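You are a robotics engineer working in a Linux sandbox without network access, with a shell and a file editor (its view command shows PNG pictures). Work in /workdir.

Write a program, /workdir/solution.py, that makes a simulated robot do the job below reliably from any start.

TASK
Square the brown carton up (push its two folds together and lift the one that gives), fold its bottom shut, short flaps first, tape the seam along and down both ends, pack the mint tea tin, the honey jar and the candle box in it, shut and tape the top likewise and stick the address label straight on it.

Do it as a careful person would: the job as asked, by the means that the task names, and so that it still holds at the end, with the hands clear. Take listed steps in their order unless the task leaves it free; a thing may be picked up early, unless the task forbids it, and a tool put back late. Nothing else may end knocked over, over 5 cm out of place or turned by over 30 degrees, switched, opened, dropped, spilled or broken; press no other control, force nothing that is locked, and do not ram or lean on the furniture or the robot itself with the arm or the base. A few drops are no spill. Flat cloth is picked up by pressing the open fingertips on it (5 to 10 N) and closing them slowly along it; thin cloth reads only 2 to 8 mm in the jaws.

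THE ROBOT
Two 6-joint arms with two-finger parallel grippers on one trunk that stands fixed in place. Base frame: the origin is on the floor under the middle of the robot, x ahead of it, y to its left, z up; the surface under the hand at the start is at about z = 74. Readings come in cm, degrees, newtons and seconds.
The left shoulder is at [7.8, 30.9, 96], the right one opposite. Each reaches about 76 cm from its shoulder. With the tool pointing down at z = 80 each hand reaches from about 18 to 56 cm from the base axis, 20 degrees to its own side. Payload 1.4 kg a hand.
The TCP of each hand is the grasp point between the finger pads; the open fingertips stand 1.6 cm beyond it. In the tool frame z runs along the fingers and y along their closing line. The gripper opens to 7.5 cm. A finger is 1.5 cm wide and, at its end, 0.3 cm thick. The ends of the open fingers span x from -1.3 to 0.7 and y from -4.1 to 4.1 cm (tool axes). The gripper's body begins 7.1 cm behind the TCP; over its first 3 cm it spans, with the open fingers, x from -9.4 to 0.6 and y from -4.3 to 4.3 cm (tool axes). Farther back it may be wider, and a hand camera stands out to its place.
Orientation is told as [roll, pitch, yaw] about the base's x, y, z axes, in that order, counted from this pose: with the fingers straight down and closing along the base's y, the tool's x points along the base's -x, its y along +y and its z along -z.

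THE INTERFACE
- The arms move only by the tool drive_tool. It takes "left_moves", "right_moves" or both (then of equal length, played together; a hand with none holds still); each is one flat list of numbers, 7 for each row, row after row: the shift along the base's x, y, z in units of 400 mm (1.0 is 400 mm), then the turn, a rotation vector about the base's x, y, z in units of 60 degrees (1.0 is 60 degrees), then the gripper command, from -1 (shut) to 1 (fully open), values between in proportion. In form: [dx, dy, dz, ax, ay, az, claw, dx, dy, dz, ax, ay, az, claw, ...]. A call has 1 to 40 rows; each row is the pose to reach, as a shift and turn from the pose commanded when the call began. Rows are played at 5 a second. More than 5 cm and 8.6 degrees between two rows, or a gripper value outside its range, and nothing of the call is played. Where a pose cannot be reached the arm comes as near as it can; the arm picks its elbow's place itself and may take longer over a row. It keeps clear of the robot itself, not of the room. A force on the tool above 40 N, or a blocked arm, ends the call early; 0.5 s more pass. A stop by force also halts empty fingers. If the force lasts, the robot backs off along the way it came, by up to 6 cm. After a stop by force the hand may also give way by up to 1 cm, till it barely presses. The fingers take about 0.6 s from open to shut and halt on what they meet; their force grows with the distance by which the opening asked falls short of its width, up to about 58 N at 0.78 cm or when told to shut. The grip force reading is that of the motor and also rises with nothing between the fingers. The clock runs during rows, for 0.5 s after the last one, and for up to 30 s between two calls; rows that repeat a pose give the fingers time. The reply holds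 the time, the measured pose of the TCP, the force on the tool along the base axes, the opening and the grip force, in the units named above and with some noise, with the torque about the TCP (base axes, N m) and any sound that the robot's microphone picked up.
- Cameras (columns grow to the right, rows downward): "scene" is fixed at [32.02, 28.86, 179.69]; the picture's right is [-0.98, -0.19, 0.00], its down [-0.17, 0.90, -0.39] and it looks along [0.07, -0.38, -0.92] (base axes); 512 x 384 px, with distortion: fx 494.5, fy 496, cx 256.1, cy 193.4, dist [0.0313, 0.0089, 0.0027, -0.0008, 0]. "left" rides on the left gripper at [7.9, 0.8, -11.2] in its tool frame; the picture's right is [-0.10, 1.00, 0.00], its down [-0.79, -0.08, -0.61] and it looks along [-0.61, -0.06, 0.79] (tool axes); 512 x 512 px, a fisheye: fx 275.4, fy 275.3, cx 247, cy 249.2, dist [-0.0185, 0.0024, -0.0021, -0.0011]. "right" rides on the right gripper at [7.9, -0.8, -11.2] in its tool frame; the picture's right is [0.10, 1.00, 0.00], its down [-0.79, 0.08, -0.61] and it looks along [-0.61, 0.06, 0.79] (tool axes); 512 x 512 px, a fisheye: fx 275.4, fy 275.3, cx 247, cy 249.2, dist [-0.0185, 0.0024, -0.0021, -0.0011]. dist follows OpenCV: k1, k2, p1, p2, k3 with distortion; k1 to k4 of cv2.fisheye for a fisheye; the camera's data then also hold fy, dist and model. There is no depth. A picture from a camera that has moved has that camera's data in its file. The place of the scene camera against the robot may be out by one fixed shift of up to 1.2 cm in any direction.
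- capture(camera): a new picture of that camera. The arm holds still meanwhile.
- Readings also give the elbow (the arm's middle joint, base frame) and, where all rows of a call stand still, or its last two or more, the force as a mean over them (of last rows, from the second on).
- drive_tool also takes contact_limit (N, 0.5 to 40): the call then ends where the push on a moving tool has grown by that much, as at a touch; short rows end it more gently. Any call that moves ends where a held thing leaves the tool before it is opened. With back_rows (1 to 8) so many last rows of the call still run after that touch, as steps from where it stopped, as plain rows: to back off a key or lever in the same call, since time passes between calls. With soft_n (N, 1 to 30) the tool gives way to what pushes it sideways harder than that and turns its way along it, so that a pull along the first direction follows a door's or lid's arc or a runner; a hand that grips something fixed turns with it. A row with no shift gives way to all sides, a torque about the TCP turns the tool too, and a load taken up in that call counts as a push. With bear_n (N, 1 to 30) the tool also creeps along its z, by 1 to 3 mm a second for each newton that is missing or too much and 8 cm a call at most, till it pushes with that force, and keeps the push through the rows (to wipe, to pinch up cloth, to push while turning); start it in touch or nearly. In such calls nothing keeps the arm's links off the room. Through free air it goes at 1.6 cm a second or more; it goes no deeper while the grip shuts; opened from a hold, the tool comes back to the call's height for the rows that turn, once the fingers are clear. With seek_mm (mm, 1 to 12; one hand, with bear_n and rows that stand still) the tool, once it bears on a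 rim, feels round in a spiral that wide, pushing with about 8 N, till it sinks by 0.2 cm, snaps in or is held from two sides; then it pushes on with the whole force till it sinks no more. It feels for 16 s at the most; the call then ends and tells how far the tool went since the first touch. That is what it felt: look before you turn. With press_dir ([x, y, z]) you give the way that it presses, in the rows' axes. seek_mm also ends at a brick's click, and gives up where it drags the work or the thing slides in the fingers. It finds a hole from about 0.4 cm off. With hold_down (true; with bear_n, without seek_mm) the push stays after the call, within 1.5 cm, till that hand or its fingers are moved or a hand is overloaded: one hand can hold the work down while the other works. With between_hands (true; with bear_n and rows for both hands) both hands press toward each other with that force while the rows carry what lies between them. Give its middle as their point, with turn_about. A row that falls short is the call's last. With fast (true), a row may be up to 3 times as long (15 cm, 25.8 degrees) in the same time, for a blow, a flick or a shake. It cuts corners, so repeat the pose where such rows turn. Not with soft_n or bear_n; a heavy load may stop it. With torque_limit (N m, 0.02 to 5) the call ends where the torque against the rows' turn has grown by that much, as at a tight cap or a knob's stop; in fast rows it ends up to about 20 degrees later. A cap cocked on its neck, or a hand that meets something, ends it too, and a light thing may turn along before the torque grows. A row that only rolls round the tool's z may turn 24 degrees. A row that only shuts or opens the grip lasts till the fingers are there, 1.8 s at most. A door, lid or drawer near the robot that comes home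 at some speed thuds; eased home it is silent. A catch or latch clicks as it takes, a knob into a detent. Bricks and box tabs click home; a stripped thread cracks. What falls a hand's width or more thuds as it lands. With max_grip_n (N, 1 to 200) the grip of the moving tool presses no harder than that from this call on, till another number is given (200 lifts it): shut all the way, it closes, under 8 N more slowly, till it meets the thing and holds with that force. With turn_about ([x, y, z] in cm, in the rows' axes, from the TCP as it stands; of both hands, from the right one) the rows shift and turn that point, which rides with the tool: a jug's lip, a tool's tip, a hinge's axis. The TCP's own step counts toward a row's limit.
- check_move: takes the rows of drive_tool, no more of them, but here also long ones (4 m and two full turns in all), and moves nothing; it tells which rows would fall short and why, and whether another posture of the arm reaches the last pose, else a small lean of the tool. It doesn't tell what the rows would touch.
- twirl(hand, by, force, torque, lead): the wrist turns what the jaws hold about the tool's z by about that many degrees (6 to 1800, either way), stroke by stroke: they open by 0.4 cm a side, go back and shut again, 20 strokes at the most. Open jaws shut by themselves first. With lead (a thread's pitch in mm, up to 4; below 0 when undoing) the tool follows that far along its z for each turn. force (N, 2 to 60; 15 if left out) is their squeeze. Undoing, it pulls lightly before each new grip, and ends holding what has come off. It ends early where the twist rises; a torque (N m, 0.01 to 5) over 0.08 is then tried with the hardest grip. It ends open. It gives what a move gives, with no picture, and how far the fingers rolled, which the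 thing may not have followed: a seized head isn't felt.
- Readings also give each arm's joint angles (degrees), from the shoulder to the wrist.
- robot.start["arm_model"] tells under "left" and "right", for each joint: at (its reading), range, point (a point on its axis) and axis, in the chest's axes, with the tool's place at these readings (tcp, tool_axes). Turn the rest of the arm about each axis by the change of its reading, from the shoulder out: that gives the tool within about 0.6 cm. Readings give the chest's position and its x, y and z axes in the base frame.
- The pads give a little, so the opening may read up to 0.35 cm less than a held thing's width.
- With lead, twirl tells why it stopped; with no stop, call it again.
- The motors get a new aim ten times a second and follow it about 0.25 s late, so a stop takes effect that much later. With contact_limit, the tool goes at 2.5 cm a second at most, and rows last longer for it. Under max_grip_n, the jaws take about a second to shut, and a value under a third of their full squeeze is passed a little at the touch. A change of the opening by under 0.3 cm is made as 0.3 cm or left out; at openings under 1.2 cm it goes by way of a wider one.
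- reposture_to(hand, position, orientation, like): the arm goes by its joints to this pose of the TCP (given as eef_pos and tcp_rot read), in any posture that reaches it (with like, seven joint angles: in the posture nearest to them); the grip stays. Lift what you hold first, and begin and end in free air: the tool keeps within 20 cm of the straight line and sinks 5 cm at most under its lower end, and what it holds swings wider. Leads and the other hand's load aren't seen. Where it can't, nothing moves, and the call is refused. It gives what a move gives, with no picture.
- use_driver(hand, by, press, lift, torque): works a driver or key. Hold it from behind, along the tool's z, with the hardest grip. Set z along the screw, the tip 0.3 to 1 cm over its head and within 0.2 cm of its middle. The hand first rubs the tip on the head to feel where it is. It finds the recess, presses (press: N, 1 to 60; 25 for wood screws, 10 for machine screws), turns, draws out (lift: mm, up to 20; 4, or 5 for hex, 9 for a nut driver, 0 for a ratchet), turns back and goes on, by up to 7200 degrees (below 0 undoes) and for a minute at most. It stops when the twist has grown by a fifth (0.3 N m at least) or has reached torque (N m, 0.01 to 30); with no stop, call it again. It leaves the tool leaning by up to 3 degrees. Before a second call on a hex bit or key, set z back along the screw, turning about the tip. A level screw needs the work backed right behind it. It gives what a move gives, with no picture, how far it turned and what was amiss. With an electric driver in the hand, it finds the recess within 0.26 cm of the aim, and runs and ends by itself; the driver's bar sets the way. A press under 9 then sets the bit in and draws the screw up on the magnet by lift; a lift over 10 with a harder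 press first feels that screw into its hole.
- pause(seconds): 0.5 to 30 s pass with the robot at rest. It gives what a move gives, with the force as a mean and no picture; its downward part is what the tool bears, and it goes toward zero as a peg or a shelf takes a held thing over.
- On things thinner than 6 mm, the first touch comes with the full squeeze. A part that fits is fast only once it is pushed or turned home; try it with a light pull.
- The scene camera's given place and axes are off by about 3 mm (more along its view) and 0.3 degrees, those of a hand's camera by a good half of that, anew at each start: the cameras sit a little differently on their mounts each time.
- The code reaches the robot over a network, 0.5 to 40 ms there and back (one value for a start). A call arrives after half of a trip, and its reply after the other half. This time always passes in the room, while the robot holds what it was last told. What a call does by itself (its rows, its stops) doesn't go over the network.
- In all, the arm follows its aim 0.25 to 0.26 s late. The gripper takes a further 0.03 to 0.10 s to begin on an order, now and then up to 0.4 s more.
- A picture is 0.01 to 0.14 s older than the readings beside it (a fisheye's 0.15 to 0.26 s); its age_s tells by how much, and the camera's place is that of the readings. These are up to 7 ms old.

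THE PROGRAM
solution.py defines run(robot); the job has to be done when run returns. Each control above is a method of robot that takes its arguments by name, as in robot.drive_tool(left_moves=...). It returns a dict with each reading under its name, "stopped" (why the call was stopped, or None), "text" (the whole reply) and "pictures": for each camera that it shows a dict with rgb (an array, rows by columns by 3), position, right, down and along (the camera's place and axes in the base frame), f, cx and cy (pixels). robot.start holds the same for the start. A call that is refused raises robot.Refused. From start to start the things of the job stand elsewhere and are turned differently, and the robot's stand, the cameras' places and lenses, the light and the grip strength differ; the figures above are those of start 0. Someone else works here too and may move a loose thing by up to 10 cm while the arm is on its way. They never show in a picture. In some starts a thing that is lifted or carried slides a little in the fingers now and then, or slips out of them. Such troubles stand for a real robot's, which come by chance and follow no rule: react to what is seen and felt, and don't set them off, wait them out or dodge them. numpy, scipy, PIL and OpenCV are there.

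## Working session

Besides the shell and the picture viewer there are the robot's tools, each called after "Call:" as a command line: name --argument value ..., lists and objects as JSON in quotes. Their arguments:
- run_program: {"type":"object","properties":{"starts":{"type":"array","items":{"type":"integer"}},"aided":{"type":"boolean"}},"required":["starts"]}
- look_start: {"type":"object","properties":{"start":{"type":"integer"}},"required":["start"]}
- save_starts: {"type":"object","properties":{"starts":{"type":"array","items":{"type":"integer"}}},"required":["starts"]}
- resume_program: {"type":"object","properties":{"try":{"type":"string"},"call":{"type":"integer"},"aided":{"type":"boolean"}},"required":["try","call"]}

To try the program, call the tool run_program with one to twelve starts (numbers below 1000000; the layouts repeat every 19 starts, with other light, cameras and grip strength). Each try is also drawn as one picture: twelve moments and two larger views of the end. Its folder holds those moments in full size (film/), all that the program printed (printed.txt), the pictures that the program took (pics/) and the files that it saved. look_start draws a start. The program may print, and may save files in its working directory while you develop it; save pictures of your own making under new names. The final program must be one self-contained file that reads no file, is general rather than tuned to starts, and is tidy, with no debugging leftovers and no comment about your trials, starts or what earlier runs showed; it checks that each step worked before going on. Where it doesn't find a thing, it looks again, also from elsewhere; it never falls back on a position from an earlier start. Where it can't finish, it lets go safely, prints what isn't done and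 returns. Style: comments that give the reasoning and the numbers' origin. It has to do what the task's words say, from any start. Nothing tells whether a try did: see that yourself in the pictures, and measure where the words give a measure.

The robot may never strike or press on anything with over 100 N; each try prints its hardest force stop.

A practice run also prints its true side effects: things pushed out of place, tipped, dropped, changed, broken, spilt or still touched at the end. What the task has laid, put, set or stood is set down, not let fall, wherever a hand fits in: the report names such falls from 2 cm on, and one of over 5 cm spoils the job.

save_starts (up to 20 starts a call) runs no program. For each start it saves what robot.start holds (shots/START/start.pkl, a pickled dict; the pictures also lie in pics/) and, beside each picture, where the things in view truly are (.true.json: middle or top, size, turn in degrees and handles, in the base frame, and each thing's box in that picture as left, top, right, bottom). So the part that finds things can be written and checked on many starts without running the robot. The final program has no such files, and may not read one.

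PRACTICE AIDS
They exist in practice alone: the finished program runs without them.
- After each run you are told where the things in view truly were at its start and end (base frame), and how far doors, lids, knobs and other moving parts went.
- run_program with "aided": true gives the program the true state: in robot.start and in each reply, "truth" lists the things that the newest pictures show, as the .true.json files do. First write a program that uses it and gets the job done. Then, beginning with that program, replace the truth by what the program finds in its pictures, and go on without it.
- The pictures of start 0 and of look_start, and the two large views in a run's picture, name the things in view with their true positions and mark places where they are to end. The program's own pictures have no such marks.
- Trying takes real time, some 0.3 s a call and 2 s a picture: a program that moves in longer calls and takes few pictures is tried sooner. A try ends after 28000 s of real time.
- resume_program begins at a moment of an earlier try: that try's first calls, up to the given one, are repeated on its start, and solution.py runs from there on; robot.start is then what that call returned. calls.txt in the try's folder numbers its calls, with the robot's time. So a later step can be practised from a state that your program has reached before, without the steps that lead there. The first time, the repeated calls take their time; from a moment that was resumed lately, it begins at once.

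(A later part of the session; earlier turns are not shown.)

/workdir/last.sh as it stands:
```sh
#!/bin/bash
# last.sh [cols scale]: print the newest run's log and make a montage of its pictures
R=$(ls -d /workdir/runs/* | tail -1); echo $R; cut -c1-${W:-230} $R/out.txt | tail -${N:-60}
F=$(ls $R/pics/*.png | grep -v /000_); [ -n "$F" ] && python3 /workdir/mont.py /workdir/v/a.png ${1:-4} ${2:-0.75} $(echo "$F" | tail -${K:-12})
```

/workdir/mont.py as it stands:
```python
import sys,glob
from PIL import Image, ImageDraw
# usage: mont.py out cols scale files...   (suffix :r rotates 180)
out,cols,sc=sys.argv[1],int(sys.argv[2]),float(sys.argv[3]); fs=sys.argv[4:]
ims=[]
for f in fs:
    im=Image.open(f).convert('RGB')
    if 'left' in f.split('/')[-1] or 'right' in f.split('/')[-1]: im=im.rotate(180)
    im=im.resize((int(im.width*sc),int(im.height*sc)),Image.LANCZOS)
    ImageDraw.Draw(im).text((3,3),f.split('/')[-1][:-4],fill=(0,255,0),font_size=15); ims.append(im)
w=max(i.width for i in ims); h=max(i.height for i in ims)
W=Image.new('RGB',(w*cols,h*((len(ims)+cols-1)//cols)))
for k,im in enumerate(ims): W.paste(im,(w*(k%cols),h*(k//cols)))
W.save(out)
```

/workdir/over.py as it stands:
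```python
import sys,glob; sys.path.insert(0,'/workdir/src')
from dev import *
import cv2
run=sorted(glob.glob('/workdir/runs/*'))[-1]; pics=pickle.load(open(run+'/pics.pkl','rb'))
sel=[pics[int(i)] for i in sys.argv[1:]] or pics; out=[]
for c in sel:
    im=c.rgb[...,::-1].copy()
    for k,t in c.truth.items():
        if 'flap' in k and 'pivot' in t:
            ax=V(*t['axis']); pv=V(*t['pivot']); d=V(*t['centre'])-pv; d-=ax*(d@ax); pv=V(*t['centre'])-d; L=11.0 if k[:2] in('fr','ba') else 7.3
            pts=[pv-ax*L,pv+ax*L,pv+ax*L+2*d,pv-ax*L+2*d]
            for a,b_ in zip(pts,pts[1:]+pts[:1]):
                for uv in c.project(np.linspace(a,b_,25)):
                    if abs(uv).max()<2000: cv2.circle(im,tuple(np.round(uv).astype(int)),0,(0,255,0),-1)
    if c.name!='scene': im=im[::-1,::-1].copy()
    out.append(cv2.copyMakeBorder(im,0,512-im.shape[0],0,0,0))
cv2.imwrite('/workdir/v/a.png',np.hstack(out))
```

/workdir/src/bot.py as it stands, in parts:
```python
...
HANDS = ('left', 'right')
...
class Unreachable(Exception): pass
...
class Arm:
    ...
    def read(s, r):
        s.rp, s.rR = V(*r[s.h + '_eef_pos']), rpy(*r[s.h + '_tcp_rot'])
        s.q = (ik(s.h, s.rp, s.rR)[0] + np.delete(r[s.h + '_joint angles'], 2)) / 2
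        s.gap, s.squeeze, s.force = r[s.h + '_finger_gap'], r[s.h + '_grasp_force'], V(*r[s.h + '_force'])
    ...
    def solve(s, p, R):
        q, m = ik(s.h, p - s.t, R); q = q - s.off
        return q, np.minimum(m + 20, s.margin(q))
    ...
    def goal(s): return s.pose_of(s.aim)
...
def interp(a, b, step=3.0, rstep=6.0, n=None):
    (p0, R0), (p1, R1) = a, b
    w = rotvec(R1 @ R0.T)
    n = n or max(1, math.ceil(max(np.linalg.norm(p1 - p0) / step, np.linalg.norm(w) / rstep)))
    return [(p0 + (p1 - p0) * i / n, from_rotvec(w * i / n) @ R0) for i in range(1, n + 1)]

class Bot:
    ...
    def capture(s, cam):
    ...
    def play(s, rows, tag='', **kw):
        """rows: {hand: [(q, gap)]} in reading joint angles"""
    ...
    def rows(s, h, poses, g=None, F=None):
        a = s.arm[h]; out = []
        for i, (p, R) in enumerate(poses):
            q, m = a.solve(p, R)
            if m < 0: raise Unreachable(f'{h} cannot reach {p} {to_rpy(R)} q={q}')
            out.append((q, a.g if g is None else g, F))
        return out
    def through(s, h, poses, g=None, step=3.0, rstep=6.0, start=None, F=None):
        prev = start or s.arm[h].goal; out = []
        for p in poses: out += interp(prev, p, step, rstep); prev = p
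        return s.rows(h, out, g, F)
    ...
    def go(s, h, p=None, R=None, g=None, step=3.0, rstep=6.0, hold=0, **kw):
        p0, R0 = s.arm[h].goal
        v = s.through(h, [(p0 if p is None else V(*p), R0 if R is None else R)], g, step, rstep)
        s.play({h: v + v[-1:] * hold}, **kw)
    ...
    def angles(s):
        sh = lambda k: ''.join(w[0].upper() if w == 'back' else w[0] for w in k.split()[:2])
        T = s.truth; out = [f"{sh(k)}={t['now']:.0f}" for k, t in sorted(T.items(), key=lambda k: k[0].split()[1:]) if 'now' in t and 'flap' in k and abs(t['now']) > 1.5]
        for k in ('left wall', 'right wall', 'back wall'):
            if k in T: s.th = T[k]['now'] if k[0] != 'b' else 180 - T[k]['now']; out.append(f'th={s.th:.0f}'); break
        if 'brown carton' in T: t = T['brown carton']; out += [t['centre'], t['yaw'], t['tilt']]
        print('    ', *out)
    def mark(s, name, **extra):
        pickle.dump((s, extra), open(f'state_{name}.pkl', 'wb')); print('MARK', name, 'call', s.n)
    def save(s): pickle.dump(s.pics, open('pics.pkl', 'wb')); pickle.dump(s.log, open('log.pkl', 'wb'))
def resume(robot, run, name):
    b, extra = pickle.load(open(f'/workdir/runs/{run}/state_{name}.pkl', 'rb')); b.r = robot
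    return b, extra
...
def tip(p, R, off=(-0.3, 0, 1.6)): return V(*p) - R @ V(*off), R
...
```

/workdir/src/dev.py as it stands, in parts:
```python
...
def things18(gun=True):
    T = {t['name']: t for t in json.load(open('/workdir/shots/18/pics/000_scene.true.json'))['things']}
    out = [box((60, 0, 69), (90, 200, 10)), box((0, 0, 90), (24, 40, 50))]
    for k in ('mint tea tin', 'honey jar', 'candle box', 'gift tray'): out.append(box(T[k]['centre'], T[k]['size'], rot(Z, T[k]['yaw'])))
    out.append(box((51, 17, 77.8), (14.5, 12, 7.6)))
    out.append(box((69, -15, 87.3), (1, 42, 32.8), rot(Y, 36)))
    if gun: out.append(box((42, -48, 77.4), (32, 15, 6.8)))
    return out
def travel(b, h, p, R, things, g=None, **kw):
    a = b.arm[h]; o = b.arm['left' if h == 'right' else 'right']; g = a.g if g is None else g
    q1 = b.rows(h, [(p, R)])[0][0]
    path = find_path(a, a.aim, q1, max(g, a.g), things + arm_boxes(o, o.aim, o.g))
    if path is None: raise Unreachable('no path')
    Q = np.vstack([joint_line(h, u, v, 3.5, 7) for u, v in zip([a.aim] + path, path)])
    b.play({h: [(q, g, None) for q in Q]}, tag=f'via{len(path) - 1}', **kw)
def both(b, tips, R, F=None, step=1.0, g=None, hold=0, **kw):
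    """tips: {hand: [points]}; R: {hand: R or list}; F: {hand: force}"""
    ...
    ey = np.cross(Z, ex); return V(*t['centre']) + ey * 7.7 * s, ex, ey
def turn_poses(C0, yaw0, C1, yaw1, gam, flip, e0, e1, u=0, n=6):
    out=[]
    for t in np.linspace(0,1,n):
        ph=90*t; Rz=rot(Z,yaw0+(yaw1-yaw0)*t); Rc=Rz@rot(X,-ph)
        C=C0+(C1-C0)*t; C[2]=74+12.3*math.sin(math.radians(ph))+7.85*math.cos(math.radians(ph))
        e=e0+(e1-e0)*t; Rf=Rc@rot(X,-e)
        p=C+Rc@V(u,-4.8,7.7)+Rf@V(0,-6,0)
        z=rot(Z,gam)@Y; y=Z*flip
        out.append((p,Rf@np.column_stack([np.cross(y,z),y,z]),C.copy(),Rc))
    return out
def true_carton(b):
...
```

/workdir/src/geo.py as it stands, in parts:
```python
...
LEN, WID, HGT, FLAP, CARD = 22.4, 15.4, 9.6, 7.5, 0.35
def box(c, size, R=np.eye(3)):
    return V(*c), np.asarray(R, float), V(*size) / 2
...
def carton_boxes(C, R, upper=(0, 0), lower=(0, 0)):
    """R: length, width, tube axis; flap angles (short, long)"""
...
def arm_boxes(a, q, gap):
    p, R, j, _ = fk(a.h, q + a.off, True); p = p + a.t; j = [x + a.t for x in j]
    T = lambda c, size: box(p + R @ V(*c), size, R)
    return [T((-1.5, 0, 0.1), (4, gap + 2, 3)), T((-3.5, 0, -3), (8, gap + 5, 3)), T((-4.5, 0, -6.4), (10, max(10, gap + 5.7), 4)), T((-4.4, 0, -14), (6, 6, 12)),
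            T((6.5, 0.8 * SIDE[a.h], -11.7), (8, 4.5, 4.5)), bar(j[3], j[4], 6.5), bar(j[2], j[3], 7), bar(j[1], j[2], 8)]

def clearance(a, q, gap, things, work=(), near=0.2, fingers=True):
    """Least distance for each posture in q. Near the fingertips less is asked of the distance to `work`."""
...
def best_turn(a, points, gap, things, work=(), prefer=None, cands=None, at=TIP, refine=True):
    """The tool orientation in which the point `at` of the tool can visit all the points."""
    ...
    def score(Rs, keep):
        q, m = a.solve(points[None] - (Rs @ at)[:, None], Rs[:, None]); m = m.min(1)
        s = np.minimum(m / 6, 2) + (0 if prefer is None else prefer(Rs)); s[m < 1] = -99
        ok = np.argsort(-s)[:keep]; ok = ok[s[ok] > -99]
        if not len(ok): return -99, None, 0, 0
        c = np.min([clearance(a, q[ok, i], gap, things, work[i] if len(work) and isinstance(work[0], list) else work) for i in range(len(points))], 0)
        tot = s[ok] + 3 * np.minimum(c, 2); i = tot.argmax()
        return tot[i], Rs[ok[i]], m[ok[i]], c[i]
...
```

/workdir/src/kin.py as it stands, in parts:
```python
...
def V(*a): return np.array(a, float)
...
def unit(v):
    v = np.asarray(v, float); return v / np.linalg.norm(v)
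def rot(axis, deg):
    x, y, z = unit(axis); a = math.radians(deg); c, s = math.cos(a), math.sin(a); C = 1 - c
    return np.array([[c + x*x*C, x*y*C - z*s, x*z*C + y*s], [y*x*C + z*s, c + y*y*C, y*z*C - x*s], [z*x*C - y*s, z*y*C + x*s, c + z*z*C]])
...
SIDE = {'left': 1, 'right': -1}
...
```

Call:
resume_program --try "028_start18" --call 50 --aided true

```text
start 18: the program ran to its end; ended at 117 s after 14 calls; force stops 0; side effects: parcel left bottom is still touched; parcel right bottom is still touched; picture: runs/029_start18/film.png
truly, at the start (base frame, cm): brown carton middle [40.7, -8.1, 74.2], turned -85.0 degrees; mint tea tin middle [31.5, 24.4, 78.0], turned -90.0 degrees; brown carton inside top [36.5, -8.5, 81.8], turned -85.0 degrees; honey jar middle [31.5, 17.0, 77.8], turned -90.0 degrees; candle box middle [31.5, 9.6, 77.1], turned 0.0 degrees; address label middle [49.4, 17.0, 81.5], turned -90.0 degrees; brown carton front bottom flap middle [32.1, -8.8, 74.2], turned to 0.0 degrees (shut 90.0, open 0.0); brown carton left bottom flap middle [32.2, -5.3, 74.8], turned to 0.0 degrees (shut 90.0, open 0.0); brown carton left wall middle [40.4, -4.6, 74.8], turned to 2.0 degrees (shut 90.0, open 0.0); brown carton back bottom flap middle [33.3, -23.8, 75.1], turned to 0.0 degrees (shut 90.0, open 0.0); brown carton back wall middle [41.9, -23.1, 75.1], turned to 178.0 degrees (shut 90.0, open 0.0); brown carton left top flap middle [48.7, -4.0, 74.8], turned to 0.0 degrees (shut 90.0, open 0.0); brown carton front top flap middle [49.3, -7.4, 74.2], turned to 0.0 degrees (shut 90.0, open 0.0); brown carton back top flap middle [50.5, -22.4, 75.1], turned to 0.0 degrees (shut 90.0, open 0.0); gift tray middle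 [31.5, 17.0, 74.7], turned -90.0 degrees; leaflet middle [69.0, -15.0, 87.3], turned -90.0 degrees
truly, at the end (base frame, cm): brown carton middle [34.3, -10.0, 86.4], turned -90.0 degrees; mint tea tin middle [31.5, 24.4, 78.0], turned -90.0 degrees; brown carton inside top [42.0, -10.1, 90.5], turned -90.0 degrees; honey jar middle [31.5, 17.0, 77.8], turned -90.0 degrees; candle box middle [31.5, 9.6, 77.1], turned 0.0 degrees; address label middle [49.4, 17.0, 81.5], turned -90.0 degrees; brown carton left bottom flap middle [42.0, -0.1, 94.6], turned to 2.8 degrees (shut 90.0, open 0.0); brown carton right bottom flap middle [41.9, -22.1, 94.6], turned to 2.0 degrees (shut 90.0, open 0.0); brown carton right wall middle [41.8, -22.2, 86.3], turned to 82.3 degrees (shut 90.0, open 0.0); brown carton left wall middle [42.0, 0.1, 86.3], turned to 82.3 degrees (shut 90.0, open 0.0); brown carton back bottom flap middle [49.3, -12.1, 94.9], turned to 4.6 degrees (shut 90.0, open 0.0); brown carton front bottom flap middle [34.4, -10.0, 95.0], turned to 0.1 degrees (shut 90.0, open 0.0); brown carton back wall middle [49.5, -12.1, 86.3], turned to 97.7 degrees (shut 90.0, open 0.0); brown carton right top flap middle [41.7, -22.2, 78.1], turned to 0.1 degrees (shut 90.0, open 0.0); brown carton left top flap middle [41.9, 0.1, 78.1], turned to -0.2 degrees (shut 90.0, open 0.0); brown carton back top flap middle [48.6, -12.1, 77.7], turned to 11.8 degrees (shut 90.0, open 0.0)
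truly, parts that move: brown carton front bottom flap turns from 90 (shut) to 0 (open) degrees: 0 at the start, 0 to 0.1 on the way, 0.1 at the end; brown carton left bottom flap turns from 90 (shut) to 0 (open) degrees: 0 at the start, 0 to 2.8 on the way, 2.8 at the end; brown carton left wall turns from 90 (shut) to 0 (open) degrees: 2 at the start, 2 to 92 on the way, 82.3 at the end; brown carton back bottom flap turns from 90 (shut) to 0 (open) degrees: 0 at the start, -7.6 to 20.6 on the way, 4.6 at the end; brown carton back wall turns from 90 (shut) to 0 (open) degrees: 178 at the start, 88 to 178 on the way, 97.7 at the end; brown carton left top flap turns from 90 (shut) to 0 (open) degrees: 0 at the start, -0.6 to 1.4 on the way, -0.2 at the end; brown carton front top flap turns from 90 (shut) to 0 (open) degrees: 0 at the start, -9 to 3 on the way, 3 at the end; brown carton back top flap turns from 90 (shut) to 0 (open) degrees: 0 at the start, 0 to 19 on the way, 11.8 at the end
wall 43
```

```bash
cd /workdir; ./last.sh 3 0.9; python3 over.py 0 1 3
```

```text
/workdir/runs/029_start18
right [ 0.06  0.56 -0.83] [-0.09 -0.82 -0.56] 24.010816810609825 1.5397834777832031
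[52] via1 r 39.0 -25.5 97.9 e -0.2 -0.3 -0.3 r -1 1 0 F 0 -1 2
left [ 0.14 -0.59 -0.8 ] [-0.09  0.8  -0.6 ] 43.98093494579451 1.4449039357005669
[53] via0 l 39.8 3.0 97.8 e -0.0 0.3 -0.1 r 1 1 1 F -4 2 -2
[56]  l 39.6 -1.4 97.5 e 0.9 2.4 0.2 r 3 -1 3 F -4 11 1
[56]  r 39.1 -21.0 97.6 e 0.2 -2.4 0.5 r -5 -1 -3 F 2 -10 7
     lb=3 rb=2 Bb=5 th=85 [32.0, -10.1, 86.4] -91.0 90
[57]  l 39.5 -4.7 92.7 e 3.7 5.2 4.5 r 5 -7 9 F -0 18 20
[57]  r 39.2 -17.8 92.8 e 3.1 -5.2 4.1 r -8 -10 -7 F -5 -20 25
     lb=3 rb=2 Bb=5 Bt=19 ft=-9 th=85 [34.7, -10.2, 86.3] -91.0 91
[58]  l 39.5 -3.3 88.5 e 9.6 3.3 8.9 r -3 -21 12 F 3 16 18
[58]  r 39.2 -19.2 88.5 e 9.3 -4.1 8.3 r -6 -26 -8 F -6 -14 26
     lb=3 rb=2 Bb=5 Bt=12 ft=-3 th=85 [38.2, -10.5, 89.5] -91.0 106
[61]  l 39.5 -3.7 95.5 e 3.0 4.6 1.8 r 6 -6 7 F -0 11 5
[61]  r 39.2 -18.8 95.6 e 2.7 -4.7 1.9 r -9 -9 -5 F -2 -12 5
     lb=3 rb=2 Bb=5 Bt=12 ft=3 th=82 [34.3, -10.0, 86.4] -90.0 91
     lb=3 rb=2 Bb=5 Bt=12 th=82 [34.3, -10.0, 86.4] -90.0 91
     lb=3 rb=2 Bb=5 Bt=12 th=82 [34.3, -10.0, 86.4] -90.0 91
MARK short call 64
```

View /workdir/v/a.png

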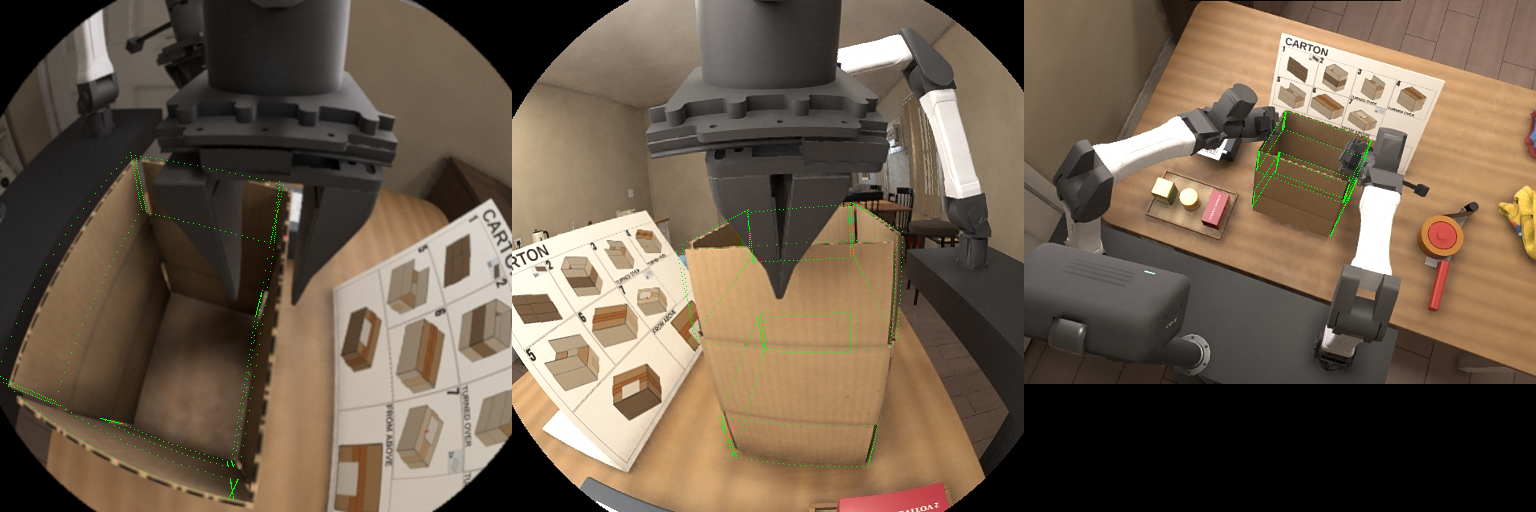

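```bash
cd /workdir; python3 - <<'EOF'
g=open('src/geo.py').read()
g=g.replace("c = np.min([clearance(a, q[ok, i], gap, things, work[i] if len(work) and isinstance(work[0], list) else work) for i in range(len(points))], 0)",
"each = lambda v, i: v[i] if len(v) and isinstance(v[0], list) else v\n        c = np.min([clearance(a, q[ok, i], gap, each(things, i), each(work, i)) for i in range(len(points))], 0)")
open('src/geo.py','w').write(g)
EOF
cat >> src/dev.py <<'EOF'
def other(h): return 'left' if h == 'right' else 'right'
def pair_turns(b, tips, T, work, gap=0, prefer=None):
    """Orientations for two hands that move together along the given tip paths."""
    R = {}; info = {}
    apart = unit((np.mean(tips['left'], 0) - np.mean(tips['right'], 0)) * V(1, 1, 0) + Y * 5)
    for h in ('right', 'left', 'right', 'left'):
        o = other(h); a = b.arm[o]; lean = (lambda Rs: -1.5 * SIDE[h] * (Rs[:, :, 2] @ apart) * (3 if o not in R else 0.3) + (0 if prefer is None else prefer(h, Rs)))
        th = [T + (arm_boxes(a, a.solve(*tip(p, R[o]))[0], gap) if o in R else []) for p in tips[o]]
        s, R[h], m, c = best_turn(b.arm[h], tips[h], gap, th, work, prefer=lean); info[h] = (m, c)
        if R[h] is None: raise Unreachable(h)
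    for h in HANDS: print('  turn', h, R[h][:, 2], R[h][:, 0], 'margin %.0f clear %.1f' % info[h])
    return R
def flap_arc(C, n, half, a, r=5.8, side=1, along=V(0, 0, 0)):
    """n: inward normal of the wall; side 1: outer face"""
    a = math.radians(a); return C + along - n * half + Z * HGT / 2 + (Z * math.cos(a) + n * math.sin(a)) * r + (Z * math.sin(a) - n * math.cos(a)) * 0.4 * side
EOF
sed -i 's/def turn_poses(C0, yaw0, C1, yaw1, gam, flip, e0, e1, u=0, n=6):/def turn_poses(C0, yaw0, C1, yaw1, gam, flip, e0, e1, u=0, n=6, depth=1.5):/; s/Rf@V(0,-6,0)/Rf@V(0,depth-7.5,0)/' src/dev.py
cat > t.py <<'EOF'
import sys,time; sys.path.insert(0,'src')
from dev import *
b,_=resume(None,'024_start18','sq'); T=things18()
for C1,y1 in ((V(39,-13,86.3),-55),(V(39,-13,86.3),-70),(V(39,-13,86.3),-90)):
  print('==',C1,y1)
  for h in HANDS:
      res=[]
      for gam in range(-70,71,10):
        for flip in (1,-1):
          for e0 in (0,15,30):
            for e1 in (0,-10):
              P=turn_poses(V(42,-11.2,0),-80,C1,y1,gam,flip,e0,e1,depth=3.5)
              q,m=b.arm[h].solve(np.array([p[0]+Z*(4 if 0<i<5 else 0) for i,p in enumerate(P)]),np.array([p[1] for p in P]))
              res.append((round(min(m.min(),15)-0.2*e0+0.2*e1-0.05*abs(gam),1),round(m.min()),gam,flip,e0,e1))
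      print(h,[tuple(map(float,r)) for r in sorted(res)[::-1][:3]])
  C=C1; Rc=rot(Z,y1); ex,ey=Rc[:,0],Rc[:,1]; t=time.time()
  As=(25,0,-30); n={'left':-ey,'right':ey}
  print('spread'); pair_turns(b,{h:[flap_arc(C,n[h],7.7,a,side=-1) for a in As] for h in HANDS},T,[carton_boxes(C,Rc,(0,min(a,0))) for a in As])
  As=(-25,20,60,90)
  print('long'); pair_turns(b,{h:[flap_arc(C,n[h],7.7,a,r=5,along=-ex*SIDE[h]*1.5) for a in As] for h in HANDS},T,[carton_boxes(C,Rc,(90,max(a,-8))) for a in As])
  As=(-15,40,90,135); n={'left':ex,'right':-ex}
  print('short'); pair_turns(b,{h:[flap_arc(C,n[h],11.2,a) for a in As] for h in HANDS},T,[carton_boxes(C,Rc,(max(a,0),-5)) for a in As]); print(time.time()-t)
EOF
python3 t.py
```

```text
== [ 39.  -13.   86.3] -55
left [(10.0, 24.0, -40.0, 1.0, 15.0, 0.0), (9.5, 21.0, -50.0, 1.0, 15.0, 0.0), (8.0, 29.0, -40.0, 1.0, 15.0, -10.0)]
right [(11.5, 16.0, -10.0, -1.0, 15.0, 0.0), (9.5, 17.0, -10.0, -1.0, 15.0, -10.0), (9.0, 16.0, 0.0, -1.0, 30.0, 0.0)]
spread
  turn left [ 0.38 -0.38 -0.84] [-0.43  0.73 -0.53] margin 20 clear 2.0
  turn right [ 0.33  0.82 -0.48] [ 0.42 -0.58 -0.7 ] margin 27 clear 2.0
long
  turn left [-0.34 -0.88 -0.33] [ 0.12  0.31 -0.94] margin 13 clear 2.0
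  turn right [ 0.4   0.85 -0.34] [-0.11 -0.32 -0.94] margin 19 clear 2.0
short
  turn left [ 0.15 -0.62 -0.77] [-0.05  0.77 -0.63] margin 55 clear 1.5
  turn right [-0.07  0.5  -0.86] [ 0.23 -0.83 -0.5 ] margin 12 clear 1.8
2.7586004734039307
== [ 39.  -13.   86.3] -70
left [(10.0, 21.0, -40.0, 1.0, 15.0, 0.0), (9.5, 21.0, -50.0, 1.0, 15.0, 0.0), (8.0, 30.0, -40.0, 1.0, 15.0, -10.0)]
right [(9.5, 17.0, -10.0, -1.0, 15.0, -10.0), (8.3, 14.0, 0.0, -1.0, 30.0, 0.0), (7.6, 11.0, -10.0, -1.0, 15.0, 0.0)]
spread
  turn left [ 0.07 -0.75 -0.66] [ 0.3   0.65 -0.7 ] margin 29 clear 2.0
  turn right [ 0.53  0.7  -0.49] [ 0.26 -0.68 -0.69] margin 19 clear 2.0
long
  turn left [-0.07 -0.8  -0.59] [-0.37  0.57 -0.73] margin 15 clear 2.0
  turn right [ 0.51  0.8  -0.33] [-0.16 -0.29 -0.94] margin 12 clear 2.0
short
  turn left [-0.04 -0.63 -0.77] [ 0.2   0.75 -0.63] margin 41 clear 1.5
  turn right [-0.03  0.52 -0.85] [ 0.16 -0.84 -0.52] margin 16 clear 1.9
2.6768152713775635
== [ 39.  -13.   86.3] -90
left [(9.5, 17.0, -50.0, 1.0, 15.0, 0.0), (8.0, 18.0, -40.0, 1.0, 15.0, -10.0), (7.5, 21.0, -50.0, 1.0, 15.0, -10.0)]
right [(9.5, 17.0, -10.0, -1.0, 15.0, -10.0), (7.3, 14.0, 10.0, -1.0, 30.0, 0.0), (7.1, 13.0, 0.0, -1.0, 30.0, 0.0)]
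spread
  turn left [ 0.02 -0.8  -0.6 ] [ 0.09  0.6  -0.8 ] margin 15 clear 1.8
  turn right [ 0.34  0.53 -0.78] [ 0.11 -0.84 -0.52] margin 40 clear 1.7
long
  turn left [ 0.15 -0.7  -0.7 ] [-0.39  0.61 -0.69] margin 13 clear 1.8
  turn right [ 0.66  0.62 -0.43] [-0.36 -0.24 -0.9 ] margin 12 clear 2.1
short
  turn left [-0.25 -0.58 -0.77] [ 0.43  0.65 -0.63] margin 15 clear 1.5
  turn right [ 0.19  0.51 -0.84] [-0.1  -0.84 -0.53] margin 32 clear 1.9
2.7596595287323
```

```bash
cd /workdir; cat > src/exp.py <<'EOF'
from dev import *
def run(robot):
    b, _ = resume(robot, '024_start18', 'sq')
    try:
        C = V(42, -11.2, 81.85); T = things18(); h = 'right'
        lying = [box(C, (22.8, 24.6, 15.8), rot(Z, -80))]
        p, R = b.arm['left'].goal; travel(b, 'left', V(28, 18, 100), rpy(0, -20, -20), T + lying)
        P = turn_poses(C, -80, V(39, -13, 0), -60, -10, -1, 15, 0, n=19, depth=3.5)
        p0 = turn_poses(C, -80, V(40, -12, 0), -90, 0, -1, 0, 0, depth=3.5)[0][0]; R0 = P[0][1]; ey = P[-1][3][:, 2] * 0 + rot(Z, -60) @ Y
        travel(b, h, p0 - R0[:, 2] * 7, R0, T + lying, g=4.5)
        b.go(h, p0, step=1.5)
        b.play({h: [b.rows(h, [x], g)[0] for x, g in zip(interp((p0, R0), P[0][:2], n=4), (2, 1, 0, 0))]}, max_grip_n=25); b.angles()
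        P = [(x[0] + Z * min(5, 1.5 * i) - ey * 3 * (i / 18) ** 2, x[1]) for i, x in enumerate(P)]
        for i, j in ((1, 2), (2, 4), (4, 7), (7, 13), (13, 19)):
            b.play({h: b.through(h, P[i:j], step=1.2, rstep=3)}); b.angles()
        b.go(h, P[-1][0] - Z * 2, step=0.6); b.angles()
        b.go(h, P[-1][0] - Z * 5 + ey * 3, step=0.6); b.angles()
        b.go(h, g=3); b.angles(); p, R = b.arm[h].goal; b.go(h, p - R[:, 2] * 4 + Z * 2 - ey * 0.5, rot(ey * 0 + np.cross(ey, Z), 15) @ R, step=1.5)
        b.capture('scene'); b.angles(); b.mark('up')
        C, ex, ey = true_carton(b); Rc = np.column_stack([ex, ey, Z])
        def fold(n, half, As, work, start, side=1, r=5.8, shift=0):
            arc = lambda h, a: flap_arc(C, n[h], half, a, r, side, -ex * SIDE[h] * shift)
            R = pair_turns(b, {h: [arc(h, a) for a in As] for h in HANDS}, T, work)
            for h in ('right', 'left'): travel(b, h, *tip(arc(h, As[0]), R[h]), T + start, g=0)
            return lambda *A: both(b, {h: [arc(h, a) for a in A] for h in HANDS}, R, step=0.6)
        As = (30, 0, -35); go = fold({'left': -ey, 'right': ey}, 7.7, As, [carton_boxes(C, Rc, (0, min(a, 0))) for a in As], carton_boxes(C, Rc), -1)
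        go(10, -5, -20); go(-35); go(-15, 10, 30); b.capture('scene'); b.angles(); b.mark('spread')
        C, ex, ey = true_carton(b); Rc = np.column_stack([ex, ey, Z])
        As = (-20, 40, 90, 135); go = fold({'left': ex, 'right': -ex}, 11.2, As, [carton_boxes(C, Rc, (max(a, 0), -5)) for a in As], carton_boxes(C, Rc, (0, -5)))
        go(0, 15, 30); go(45, 60, 75); go(90, 105); go(120, 135)
        b.capture('scene'); robot.pause(seconds=8); b.n += 1
        go(120, 100, 80, 60); b.capture('scene'); b.angles()
        robot.pause(seconds=10); b.n += 1; b.capture('scene'); b.angles(); b.mark('short')
    finally: b.save()
EOF
```

```text
(no output)
```

Call:
resume_program --try "024_start18" --call 36 --aided true

```text
start 18: the program ran to its end; ended at 137 s after 32 calls; force stops 0; side effects: none; picture: runs/030_start18/film.png
truly, at the start (base frame, cm): brown carton middle [40.7, -8.1, 74.2], turned -85.0 degrees; mint tea tin middle [31.5, 24.4, 78.0], turned -90.0 degrees; brown carton inside top [36.5, -8.5, 81.8], turned -85.0 degrees; honey jar middle [31.5, 17.0, 77.8], turned -90.0 degrees; candle box middle [31.5, 9.6, 77.1], turned 0.0 degrees; address label middle [49.4, 17.0, 81.5], turned -90.0 degrees; brown carton front bottom flap middle [32.1, -8.8, 74.2], turned to 0.0 degrees (shut 90.0, open 0.0); brown carton left bottom flap middle [32.2, -5.3, 74.8], turned to 0.0 degrees (shut 90.0, open 0.0); brown carton left wall middle [40.4, -4.6, 74.8], turned to 2.0 degrees (shut 90.0, open 0.0); brown carton back bottom flap middle [33.3, -23.8, 75.1], turned to 0.0 degrees (shut 90.0, open 0.0); brown carton back wall middle [41.9, -23.1, 75.1], turned to 178.0 degrees (shut 90.0, open 0.0); brown carton left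 top flap middle [48.7, -4.0, 74.8], turned to 0.0 degrees (shut 90.0, open 0.0); brown carton front top flap middle [49.3, -7.4, 74.2], turned to 0.0 degrees (shut 90.0, open 0.0); brown carton back top flap middle [50.5, -22.4, 75.1], turned to 0.0 degrees (shut 90.0, open 0.0); gift tray middle [31.5, 17.0, 74.7], turned -90.0 degrees; leaflet middle [69.0, -15.0, 87.3], turned -90.0 degrees
truly, at the end (base frame, cm): brown carton middle [30.4, -16.0, 86.4], turned -64.0 degrees; mint tea tin middle [31.5, 24.4, 78.0], turned -90.0 degrees; brown carton inside top [37.3, -12.7, 90.6], turned -64.0 degrees; honey jar middle [31.5, 17.0, 77.8], turned -90.0 degrees; candle box middle [31.5, 9.6, 77.1], turned 0.0 degrees; address label middle [49.4, 17.0, 81.5], turned -90.0 degrees; brown carton left bottom flap middle [34.0, -6.0, 92.7], turned to 60.5 degrees (shut 90.0, open 0.0); brown carton right bottom flap middle [40.9, -19.8, 92.1], turned to 70.0 degrees (shut 90.0, open 0.0); brown carton back bottom flap middle [44.7, -10.0, 95.0], turned to -1.5 degrees (shut 90.0, open 0.0); brown carton left wall middle [32.7, -2.9, 86.4], turned to 87.4 degrees (shut 90.0, open 0.0); brown carton right wall middle [42.3, -23.1, 86.4], turned to 87.4 degrees (shut 90.0, open 0.0); brown carton front bottom flap middle [30.3, -16.1, 95.0], turned to -1.5 degrees (shut 90.0, open 0.0); brown carton back wall middle [44.6, -10.0, 86.4], turned to 92.6 degrees (shut 90.0, open 0.0); brown carton left top flap middle [32.7, -3.0, 78.2], turned to 1.4 degrees (shut 90.0, open 0.0); brown carton right top flap middle [42.3, -23.1, 78.2], turned to -0.0 degrees (shut 90.0, open 0.0); brown carton back top flap middle [44.5, -10.1, 77.8], turned to 1.7 degrees (shut 90.0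, open 0.0)
truly, parts that move: brown carton front bottom flap turns from 90 (shut) to 0 (open) degrees: 0 at the start, -1.5 to 1.9 on the way, -1.5 at the end; brown carton left bottom flap turns from 90 (shut) to 0 (open) degrees: 0 at the start, 0 to 102.7 on the way, 60.5 at the end; brown carton left wall turns from 90 (shut) to 0 (open) degrees: 2 at the start, 2 to 92 on the way, 87.4 at the end; brown carton back bottom flap turns from 90 (shut) to 0 (open) degrees: 0 at the start, -7.2 to 5.3 on the way, -1.5 at the end; brown carton back wall turns from 90 (shut) to 0 (open) degrees: 178 at the start, 88 to 178 on the way, 92.6 at the end; brown carton left top flap turns from 90 (shut) to 0 (open) degrees: 0 at the start, 0 to 1.4 on the way, 1.4 at the end; brown carton front top flap turns from 90 (shut) to 0 (open) degrees: 0 at the start, 0 to 0.8 on the way, 0.8 at the end; brown carton back top flap turns from 90 (shut) to 0 (open) degrees: 0 at the start, 0 to 3.6 on the way, 1.7 at the end
wall 96
```

```bash
cd /workdir; N=90 K=5 ./last.sh 3 0.8
```

```text
/workdir/runs/030_start18
[37] via0 l 28.0 18.0 100.0 e 0.4 -0.5 0.6 r -2 -1 0 F 0 0 -1
[38] via1 r 26.6 -12.7 91.3 e -0.2 -0.4 -0.6 r -2 2 -0 F -0 0 1
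[39]  r 33.3 -12.7 89.5 e -0.2 -0.5 -0.2 r -1 0 -1 F -2 0 2
[40]  r 33.5 -12.7 90.6 e -0.0 0.2 0.2 r 0 -0 0 F -0 2 0 gap 0.5
     Bb=-7 th=90 [41.0, -10.6, 74.4] -83.0 3
[41]  r 34.1 -12.8 93.8 e 0.0 0.3 0.4 r 2 -1 -0 F -1 0 -3 gap 0.3
     Bb=-4 th=90 [38.9, -10.8, 76.6] -82.0 13
[42]  r 35.4 -13.0 99.8 e 0.0 0.2 -0.3 r 0 -0 0 F -0 0 -3 gap 0.3
     th=90 [36.8, -12.0, 80.9] -79.0 27
[43]  r 37.5 -12.9 103.6 e -0.1 0.1 -0.3 r 0 0 -0 F -2 -3 -4 gap 0.3
     th=90 [36.1, -12.9, 84.4] -75.0 40
[44]  r 41.2 -12.0 105.2 e 0.0 0.3 -0.4 r 0 0 -0 F -4 -4 -4 gap 0.3
     th=90 [33.0, -15.0, 88.4] -68.0 65
[45]  r 43.1 -10.7 100.1 e 0.6 0.5 -0.4 r 1 -1 -1 F -5 -5 -5 gap 0.3
     Bb=-2 th=90 [30.4, -17.0, 87.9] -61.0 87
[46]  r 43.1 -10.6 98.1 e -0.1 0.2 0.0 r 0 0 0 F 5 5 2 gap 0.3
     th=90 [29.7, -17.8, 86.8] -60.0 90
[47]  r 45.7 -9.2 95.1 e 0.3 -0.7 2.0 r -0 -2 0 F -6 -5 5 gap 0.3
     Bb=5 Bt=4 th=90 [31.4, -17.3, 87.9] -60.0 96
[48]  r 45.7 -9.1 95.1 e 0.6 -0.1 0.3 r -0 -0 0 F 0 -1 2
     Bt=2 th=90 [30.9, -17.7, 87.3] -60.0 93
[49]  r 44.9 -8.8 101.0 e -0.1 -0.2 -0.0 r -0 1 -0 F 4 3 1
     th=89 [31.4, -17.1, 86.4] -60.0 90
MARK up call 50
  turn left [ 0.06 -0.62 -0.78] [ 0.14  0.78 -0.61] margin 15 clear 2.0
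  turn right [ 0.64  0.59 -0.49] [ 0.56 -0.8  -0.22] margin 12 clear 1.6
[51] via1 r 33.4 -16.8 96.7 e 0.7 -0.0 2.0 r 1 -4 -0 F 0 -3 4
[52] via1 l 41.9 -9.9 97.1 e -0.7 0.6 -0.8 r 2 2 0 F -0 1 1
[53]  l 46.1 -7.5 97.9 e 0.1 -0.1 0.1 r -0 -0 -0 F -7 4 -4
[53]  r 29.2 -19.2 97.5 e 0.1 0.1 0.6 r 1 -1 -0 F 2 -0 2
     Bb=-2 th=85 [32.1, -14.6, 88.0] -65.0 96
[54]  l 47.3 -6.8 97.3 e 0.1 -0.0 0.0 r -0 -0 0 F -8 4 -4
[54]  r 28.0 -19.9 96.9 e 0.2 0.1 0.6 r 1 -1 -0 F 2 -1 2
     Bb=-2 th=85 [33.1, -14.2, 88.9] -65.0 100
[55]  l 41.9 -9.9 97.1 e -0.1 0.1 -0.3 r 1 0 0 F 7 -6 1
[55]  r 33.4 -16.8 96.7 e -0.2 -0.1 -0.6 r -1 1 -0 F -2 1 3
     th=85 [32.4, -14.6, 88.1] -65.0 97
     th=85 [32.4, -14.6, 88.1] -65.0 97
MARK spread call 56
  turn left [ 0.49 -0.39 -0.78] [-0.7   0.36 -0.62] margin 56 clear 1.5
  turn right [-0.03  0.55 -0.84] [ 0.26 -0.8  -0.54] margin 12 clear 1.8
[57] via2 r 45.4 -25.3 98.5 e -0.0 -0.2 -0.4 r -0 1 0 F -1 -1 1
[58] via1 l 32.8 1.1 98.4 e -0.5 0.5 -0.5 r 1 2 -0 F 0 0 2
[59]  l 34.9 -3.3 98.3 e -0.3 1.2 -0.5 r 3 1 1 F -4 8 -1
[59]  r 43.3 -20.9 98.4 e 1.1 -1.3 -0.0 r -2 -2 -1 F 7 -4 2
     lb=14 rb=12 th=85 [30.1, -15.5, 86.4] -65.0 90
[60]  l 36.2 -6.0 95.0 e -0.2 1.1 0.5 r 2 0 1 F -2 4 6
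[60]  r 42.1 -18.2 95.1 e 1.2 -1.1 0.8 r -2 -3 -1 F 5 -3 5
     rb=51 lb=50 Bt=2 th=86 [30.3, -15.6, 86.4] -65.0 90
[61]  l 36.2 -6.2 91.9 e 0.3 0.3 1.0 r 0 -1 1 F -2 2 6
[61]  r 42.0 -18.0 92.1 e 1.0 -0.4 1.1 r -1 -3 -1 F -1 -1 6
     rb=84 lb=84 Bt=2 th=87 [30.5, -16.0, 86.4] -65.0 90
[62]  l 35.7 -5.0 89.2 e 1.1 -1.5 2.1 r -4 -3 -0 F 4 -4 3
[62]  r 42.6 -19.2 89.4 e -0.0 0.9 0.7 r 2 -0 0 F -1 2 4
     rb=117 lb=102 Bt=2 th=87 [30.5, -16.0, 86.4] -65.0 90
[65]  l 35.9 -5.4 96.3 e 0.1 -0.1 -0.1 r 0 0 -0 F -0 -1 -2
[65]  r 42.4 -18.8 96.4 e -0.0 0.1 -0.2 r 0 0 0 F -4 1 -3
     lb=60 rb=70 Bt=2 th=87 [30.4, -16.0, 86.4] -64.0 90
     lb=60 rb=70 Bt=2 th=87 [30.4, -16.0, 86.4] -64.0 90
     lb=60 rb=70 Bt=2 th=87 [30.4, -16.0, 86.4] -64.0 90
MARK short call 68
```

View /workdir/v/a.png

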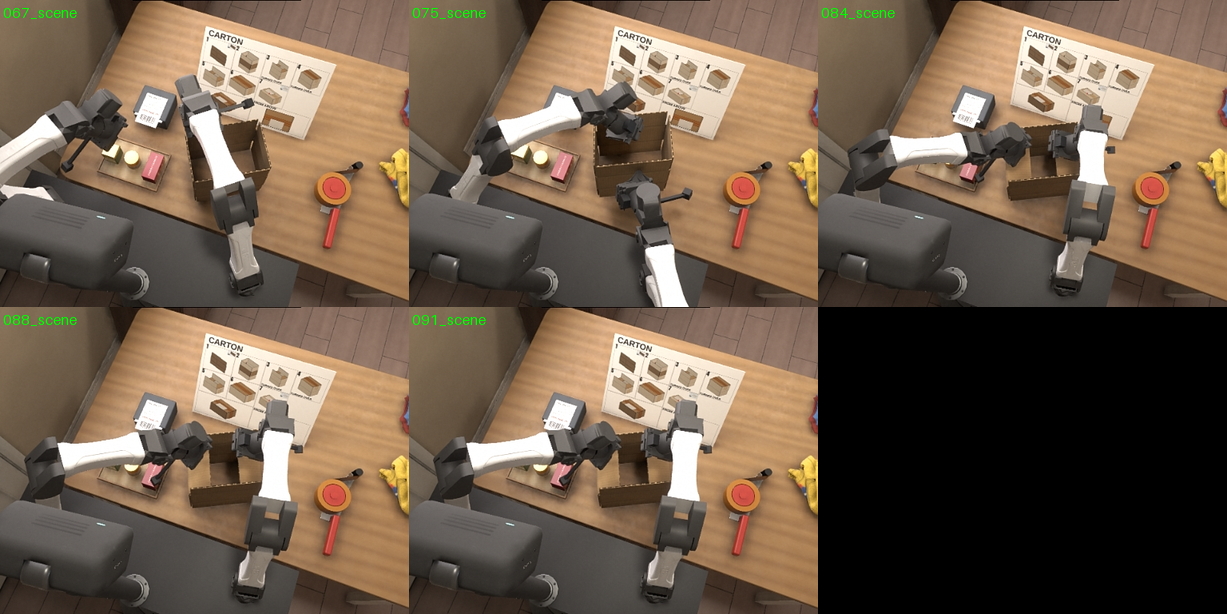

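```bash
cd /workdir; cat >> src/dev.py <<'EOF'
def folder(b, C, Rc, T, n, half, As, work, start, side=1, r=5.8, shift=0, prefer=None):
    arc = lambda h, a: flap_arc(C, n[h], half, a, r, side, -Rc[:, 0] * SIDE[h] * shift)
    push = lambda h, a: side * (n[h] * math.cos(math.radians(a)) - Z * math.sin(math.radians(a)))
    R = pair_turns(b, {h: [arc(h, a) for a in As] for h in HANDS}, T, work, prefer=prefer)
    for h in ('right', 'left'): travel(b, h, *tip(arc(h, As[0]), R[h]), T + start, g=0)
    return lambda *A, F=0: both(b, {h: [arc(h, a) for a in A] for h in HANDS}, R, {h: [push(h, a) * F for a in A] for h in HANDS}, step=0.6)
def lift_off(b, d=5):
    b.play({h: b.through(h, [(b.arm[h].goal[0] + Z * d - b.arm[h].goal[1][:, 2] * 2, b.arm[h].goal[1])]) for h in HANDS})
EOF
cat > src/exp.py <<'EOF'
from dev import *
def run(robot):
    b, _ = resume(robot, '030_start18', 'short')
    try:
        T = things18(); C, ex, ey = true_carton(b); Rc = np.column_stack([ex, ey, Z]); lift_off(b)
        As = (-22, 20, 60, 90)
        go = folder(b, C, Rc, T, {'left': -ey, 'right': ey}, 7.7, As, [carton_boxes(C, Rc, (90, max(a, 0))) for a in As], carton_boxes(C, Rc, (65, 0)), shift=1.5)
        go(-3); go(8, F=3); go(20, F=4); go(35, F=4); b.capture('scene'); go(50, 65, F=4); go(80, 90, F=4)
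        b.capture('scene'); robot.pause(seconds=8); b.n += 1; b.mark('held')
        go(75, 60, 45, 30); b.capture('scene'); b.angles(); b.mark('long')
    finally: b.save()
EOF
```

```text
(no output)
```

Call:
resume_program --try "030_start18" --call 68 --aided true

```text
start 18: the program ran to its end; ended at 166 s after 14 calls; force stops 0; side effects: parcel is still touched; parcel back bottom is still touched; parcel front bottom is still touched; picture: runs/031_start18/film.png
truly, at the start (base frame, cm): brown carton middle [40.7, -8.1, 74.2], turned -85.0 degrees; mint tea tin middle [31.5, 24.4, 78.0], turned -90.0 degrees; brown carton inside top [36.5, -8.5, 81.8], turned -85.0 degrees; honey jar middle [31.5, 17.0, 77.8], turned -90.0 degrees; candle box middle [31.5, 9.6, 77.1], turned 0.0 degrees; address label middle [49.4, 17.0, 81.5], turned -90.0 degrees; brown carton front bottom flap middle [32.1, -8.8, 74.2], turned to 0.0 degrees (shut 90.0, open 0.0); brown carton left bottom flap middle [32.2, -5.3, 74.8], turned to 0.0 degrees (shut 90.0, open 0.0); brown carton left wall middle [40.4, -4.6, 74.8], turned to 2.0 degrees (shut 90.0, open 0.0); brown carton back bottom flap middle [33.3, -23.8, 75.1], turned to 0.0 degrees (shut 90.0, open 0.0); brown carton back wall middle [41.9, -23.1, 75.1], turned to 178.0 degrees (shut 90.0, open 0.0); brown carton left top flap middle [48.7, -4.0, 74.8], turned to 0.0 degrees (shut 90.0, open 0.0); brown carton front top flap middle [49.3, -7.4, 74.2], turned to 0.0 degrees (shut 90.0, open 0.0); brown carton back top flap middle [50.5, -22.4, 75.1], turned to 0.0 degrees (shut 90.0, open 0.0); gift tray middle [31.5, 17.0, 74.7], turned -90.0 degrees; leaflet middle [69.0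, -15.0, 87.3], turned -90.0 degrees
truly, at the end (base frame, cm): brown carton middle [31.6, -16.3, 89.9], turned -53.0 degrees; mint tea tin middle [31.5, 24.4, 78.0], turned -90.0 degrees; brown carton inside top [38.8, -13.1, 93.7], turned -53.0 degrees; honey jar middle [31.5, 17.0, 77.8], turned -90.0 degrees; candle box middle [31.5, 9.6, 77.1], turned 0.0 degrees; address label middle [49.4, 17.0, 81.5], turned -90.0 degrees; brown carton front bottom flap middle [33.8, -19.1, 97.8], turned to 1.4 degrees (shut 90.0, open 0.0); brown carton back bottom flap middle [46.2, -10.3, 97.6], turned to 1.5 degrees (shut 90.0, open 0.0); brown carton back wall middle [44.2, -7.5, 89.7], turned to 92.3 degrees (shut 90.0, open 0.0); brown carton left bottom flap middle [35.0, -8.3, 98.7], turned to 60.4 degrees (shut 90.0, open 0.0); brown carton left wall middle [31.8, -3.7, 94.3], turned to 87.7 degrees (shut 90.0, open 0.0); brown carton right bottom flap middle [43.6, -19.2, 91.9], turned to 69.8 degrees (shut 90.0, open 0.0); brown carton front top flap middle [29.5, -13.5, 82.0], turned to -0.7 degrees (shut 90.0, open 0.0); brown carton back top flap middle [42.1, -4.6, 81.8], turned to -0.5 degrees (shut 90.0, open 0.0); brown carton right wall middle [44.1, -20.0, 85.2], turned to 87.7 degrees (shut 90.0, open 0.0); brown carton left top flap middle [29.8, -1.1, 86.8], turned to 1.3 degrees (shut 90.0, open 0.0)
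truly, parts that move: brown carton front bottom flap turns from 90 (shut) to 0 (open) degrees: 0 at the start, -1.5 to 5.6 on the way, 1.4 at the end; brown carton left bottom flap turns from 90 (shut) to 0 (open) degrees: 0 at the start, 0 to 102.7 on the way, 60.4 at the end; brown carton left wall turns from 90 (shut) to 0 (open) degrees: 2 at the start, 2 to 92 on the way, 87.7 at the end; brown carton back bottom flap turns from 90 (shut) to 0 (open) degrees: 0 at the start, -7.2 to 6.2 on the way, 1.5 at the end; brown carton back wall turns from 90 (shut) to 0 (open) degrees: 178 at the start, 88 to 178 on the way, 92.3 at the end; brown carton left top flap turns from 90 (shut) to 0 (open) degrees: 0 at the start, 0 to 1.4 on the way, 1.3 at the end; brown carton front top flap turns from 90 (shut) to 0 (open) degrees: 0 at the start, -3.6 to 2.4 on the way, -0.7 at the end; brown carton back top flap turns from 90 (shut) to 0 (open) degrees: 0 at the start, -0.5 to 5 on the way, -0.5 at the end
wall 41
```

```bash
cd /workdir; N=90 K=3 ./last.sh 3 0.9
```

```text
/workdir/runs/031_start18
[69]  l 34.9 -4.6 102.9 e 0.2 -0.2 0.4 r -1 -1 -0 F 1 0 -3
[69]  r 42.4 -19.9 103.1 e 0.1 0.2 0.2 r 0 -1 0 F -5 1 -3
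  turn left [-0.18 -0.84 -0.51] [-0.42  0.53 -0.73] margin 17 clear 2.0
  turn right [ 0.5   0.8  -0.34] [-0.17 -0.29 -0.94] margin 12 clear 2.0
[70] via1 r 28.1 -20.2 96.7 e -0.1 -0.3 -0.1 r 0 2 -1 F -0 -2 2
[71] via1 l 46.2 -5.7 97.0 e 0.0 -0.2 -0.6 r -0 0 -0 F -10 3 -3
[72]  l 44.6 -6.5 97.6 e -0.0 0.0 -0.1 r -0 0 -0 F 8 -3 1
[72]  r 29.8 -19.4 97.2 e -0.2 0.0 -0.3 r -0 1 0 F -2 -2 -3
     lb=60 rb=70 Bt=2 th=87 [30.4, -16.0, 86.4] -64.0 90
[73]  l 43.6 -7.0 97.6 e -0.7 -0.0 -0.4 r 1 2 -0 F 11 -2 2
[73]  r 30.8 -18.9 97.3 e 0.1 -0.1 -0.2 r -0 0 -0 F -4 -4 -3
     fb=3 Bb=3 lb=60 rb=70 th=89 [31.4, -18.6, 86.4] -54.0 90
[74]  l 42.5 -7.5 97.4 e 0.3 0.6 -0.3 r 1 0 1 F 11 2 2
[74]  r 31.8 -18.4 97.0 e -0.5 -0.4 -1.0 r -1 3 -1 F -7 -6 -1
     fb=6 Bb=5 lb=61 rb=70 th=90 [32.0, -18.9, 86.6] -53.0 91
[75]  l 41.2 -8.1 96.8 e 1.9 1.2 0.0 r 1 -2 2 F 12 4 3
[75]  r 33.1 -17.8 96.4 e -1.6 -0.5 -2.4 r -1 7 -1 F -7 -7 3
     fb=5 Bb=6 lb=61 rb=70 Bt=3 th=90 [32.9, -18.8, 86.4] -52.0 90
[77]  l 39.3 -9.0 94.6 e 5.1 2.0 0.5 r 1 -9 6 F 12 5 6
[77]  r 35.0 -16.9 94.3 e -2.8 -0.6 -3.2 r -1 11 -1 F -10 -10 7
     Bb=6 lb=61 rb=70 ft=-4 Bt=5 th=89 [33.7, -18.1, 86.4] -54.0 90
[78]  l 38.7 -9.3 92.2 e 6.4 1.8 0.3 r 2 -12 8 F 7 4 6
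[78]  r 35.6 -16.5 91.9 e -3.7 -0.2 -3.8 r -0 13 -0 F -6 -6 0
     Bb=4 lb=60 rb=70 ft=2 th=89 [33.0, -17.2, 86.4] -60.0 90
MARK held call 80
[81]  l 41.6 -7.9 97.0 e 2.8 1.2 -0.7 r 2 -5 4 F -4 5 -2
[81]  r 32.7 -18.0 96.7 e -1.1 -0.0 -1.5 r 0 5 -0 F -3 0 -5
     lb=60 rb=70 th=88 [31.6, -16.3, 89.9] -53.0 90
     lb=60 rb=70 th=88 [31.6, -16.3, 89.9] -53.0 90
MARK long call 82
```

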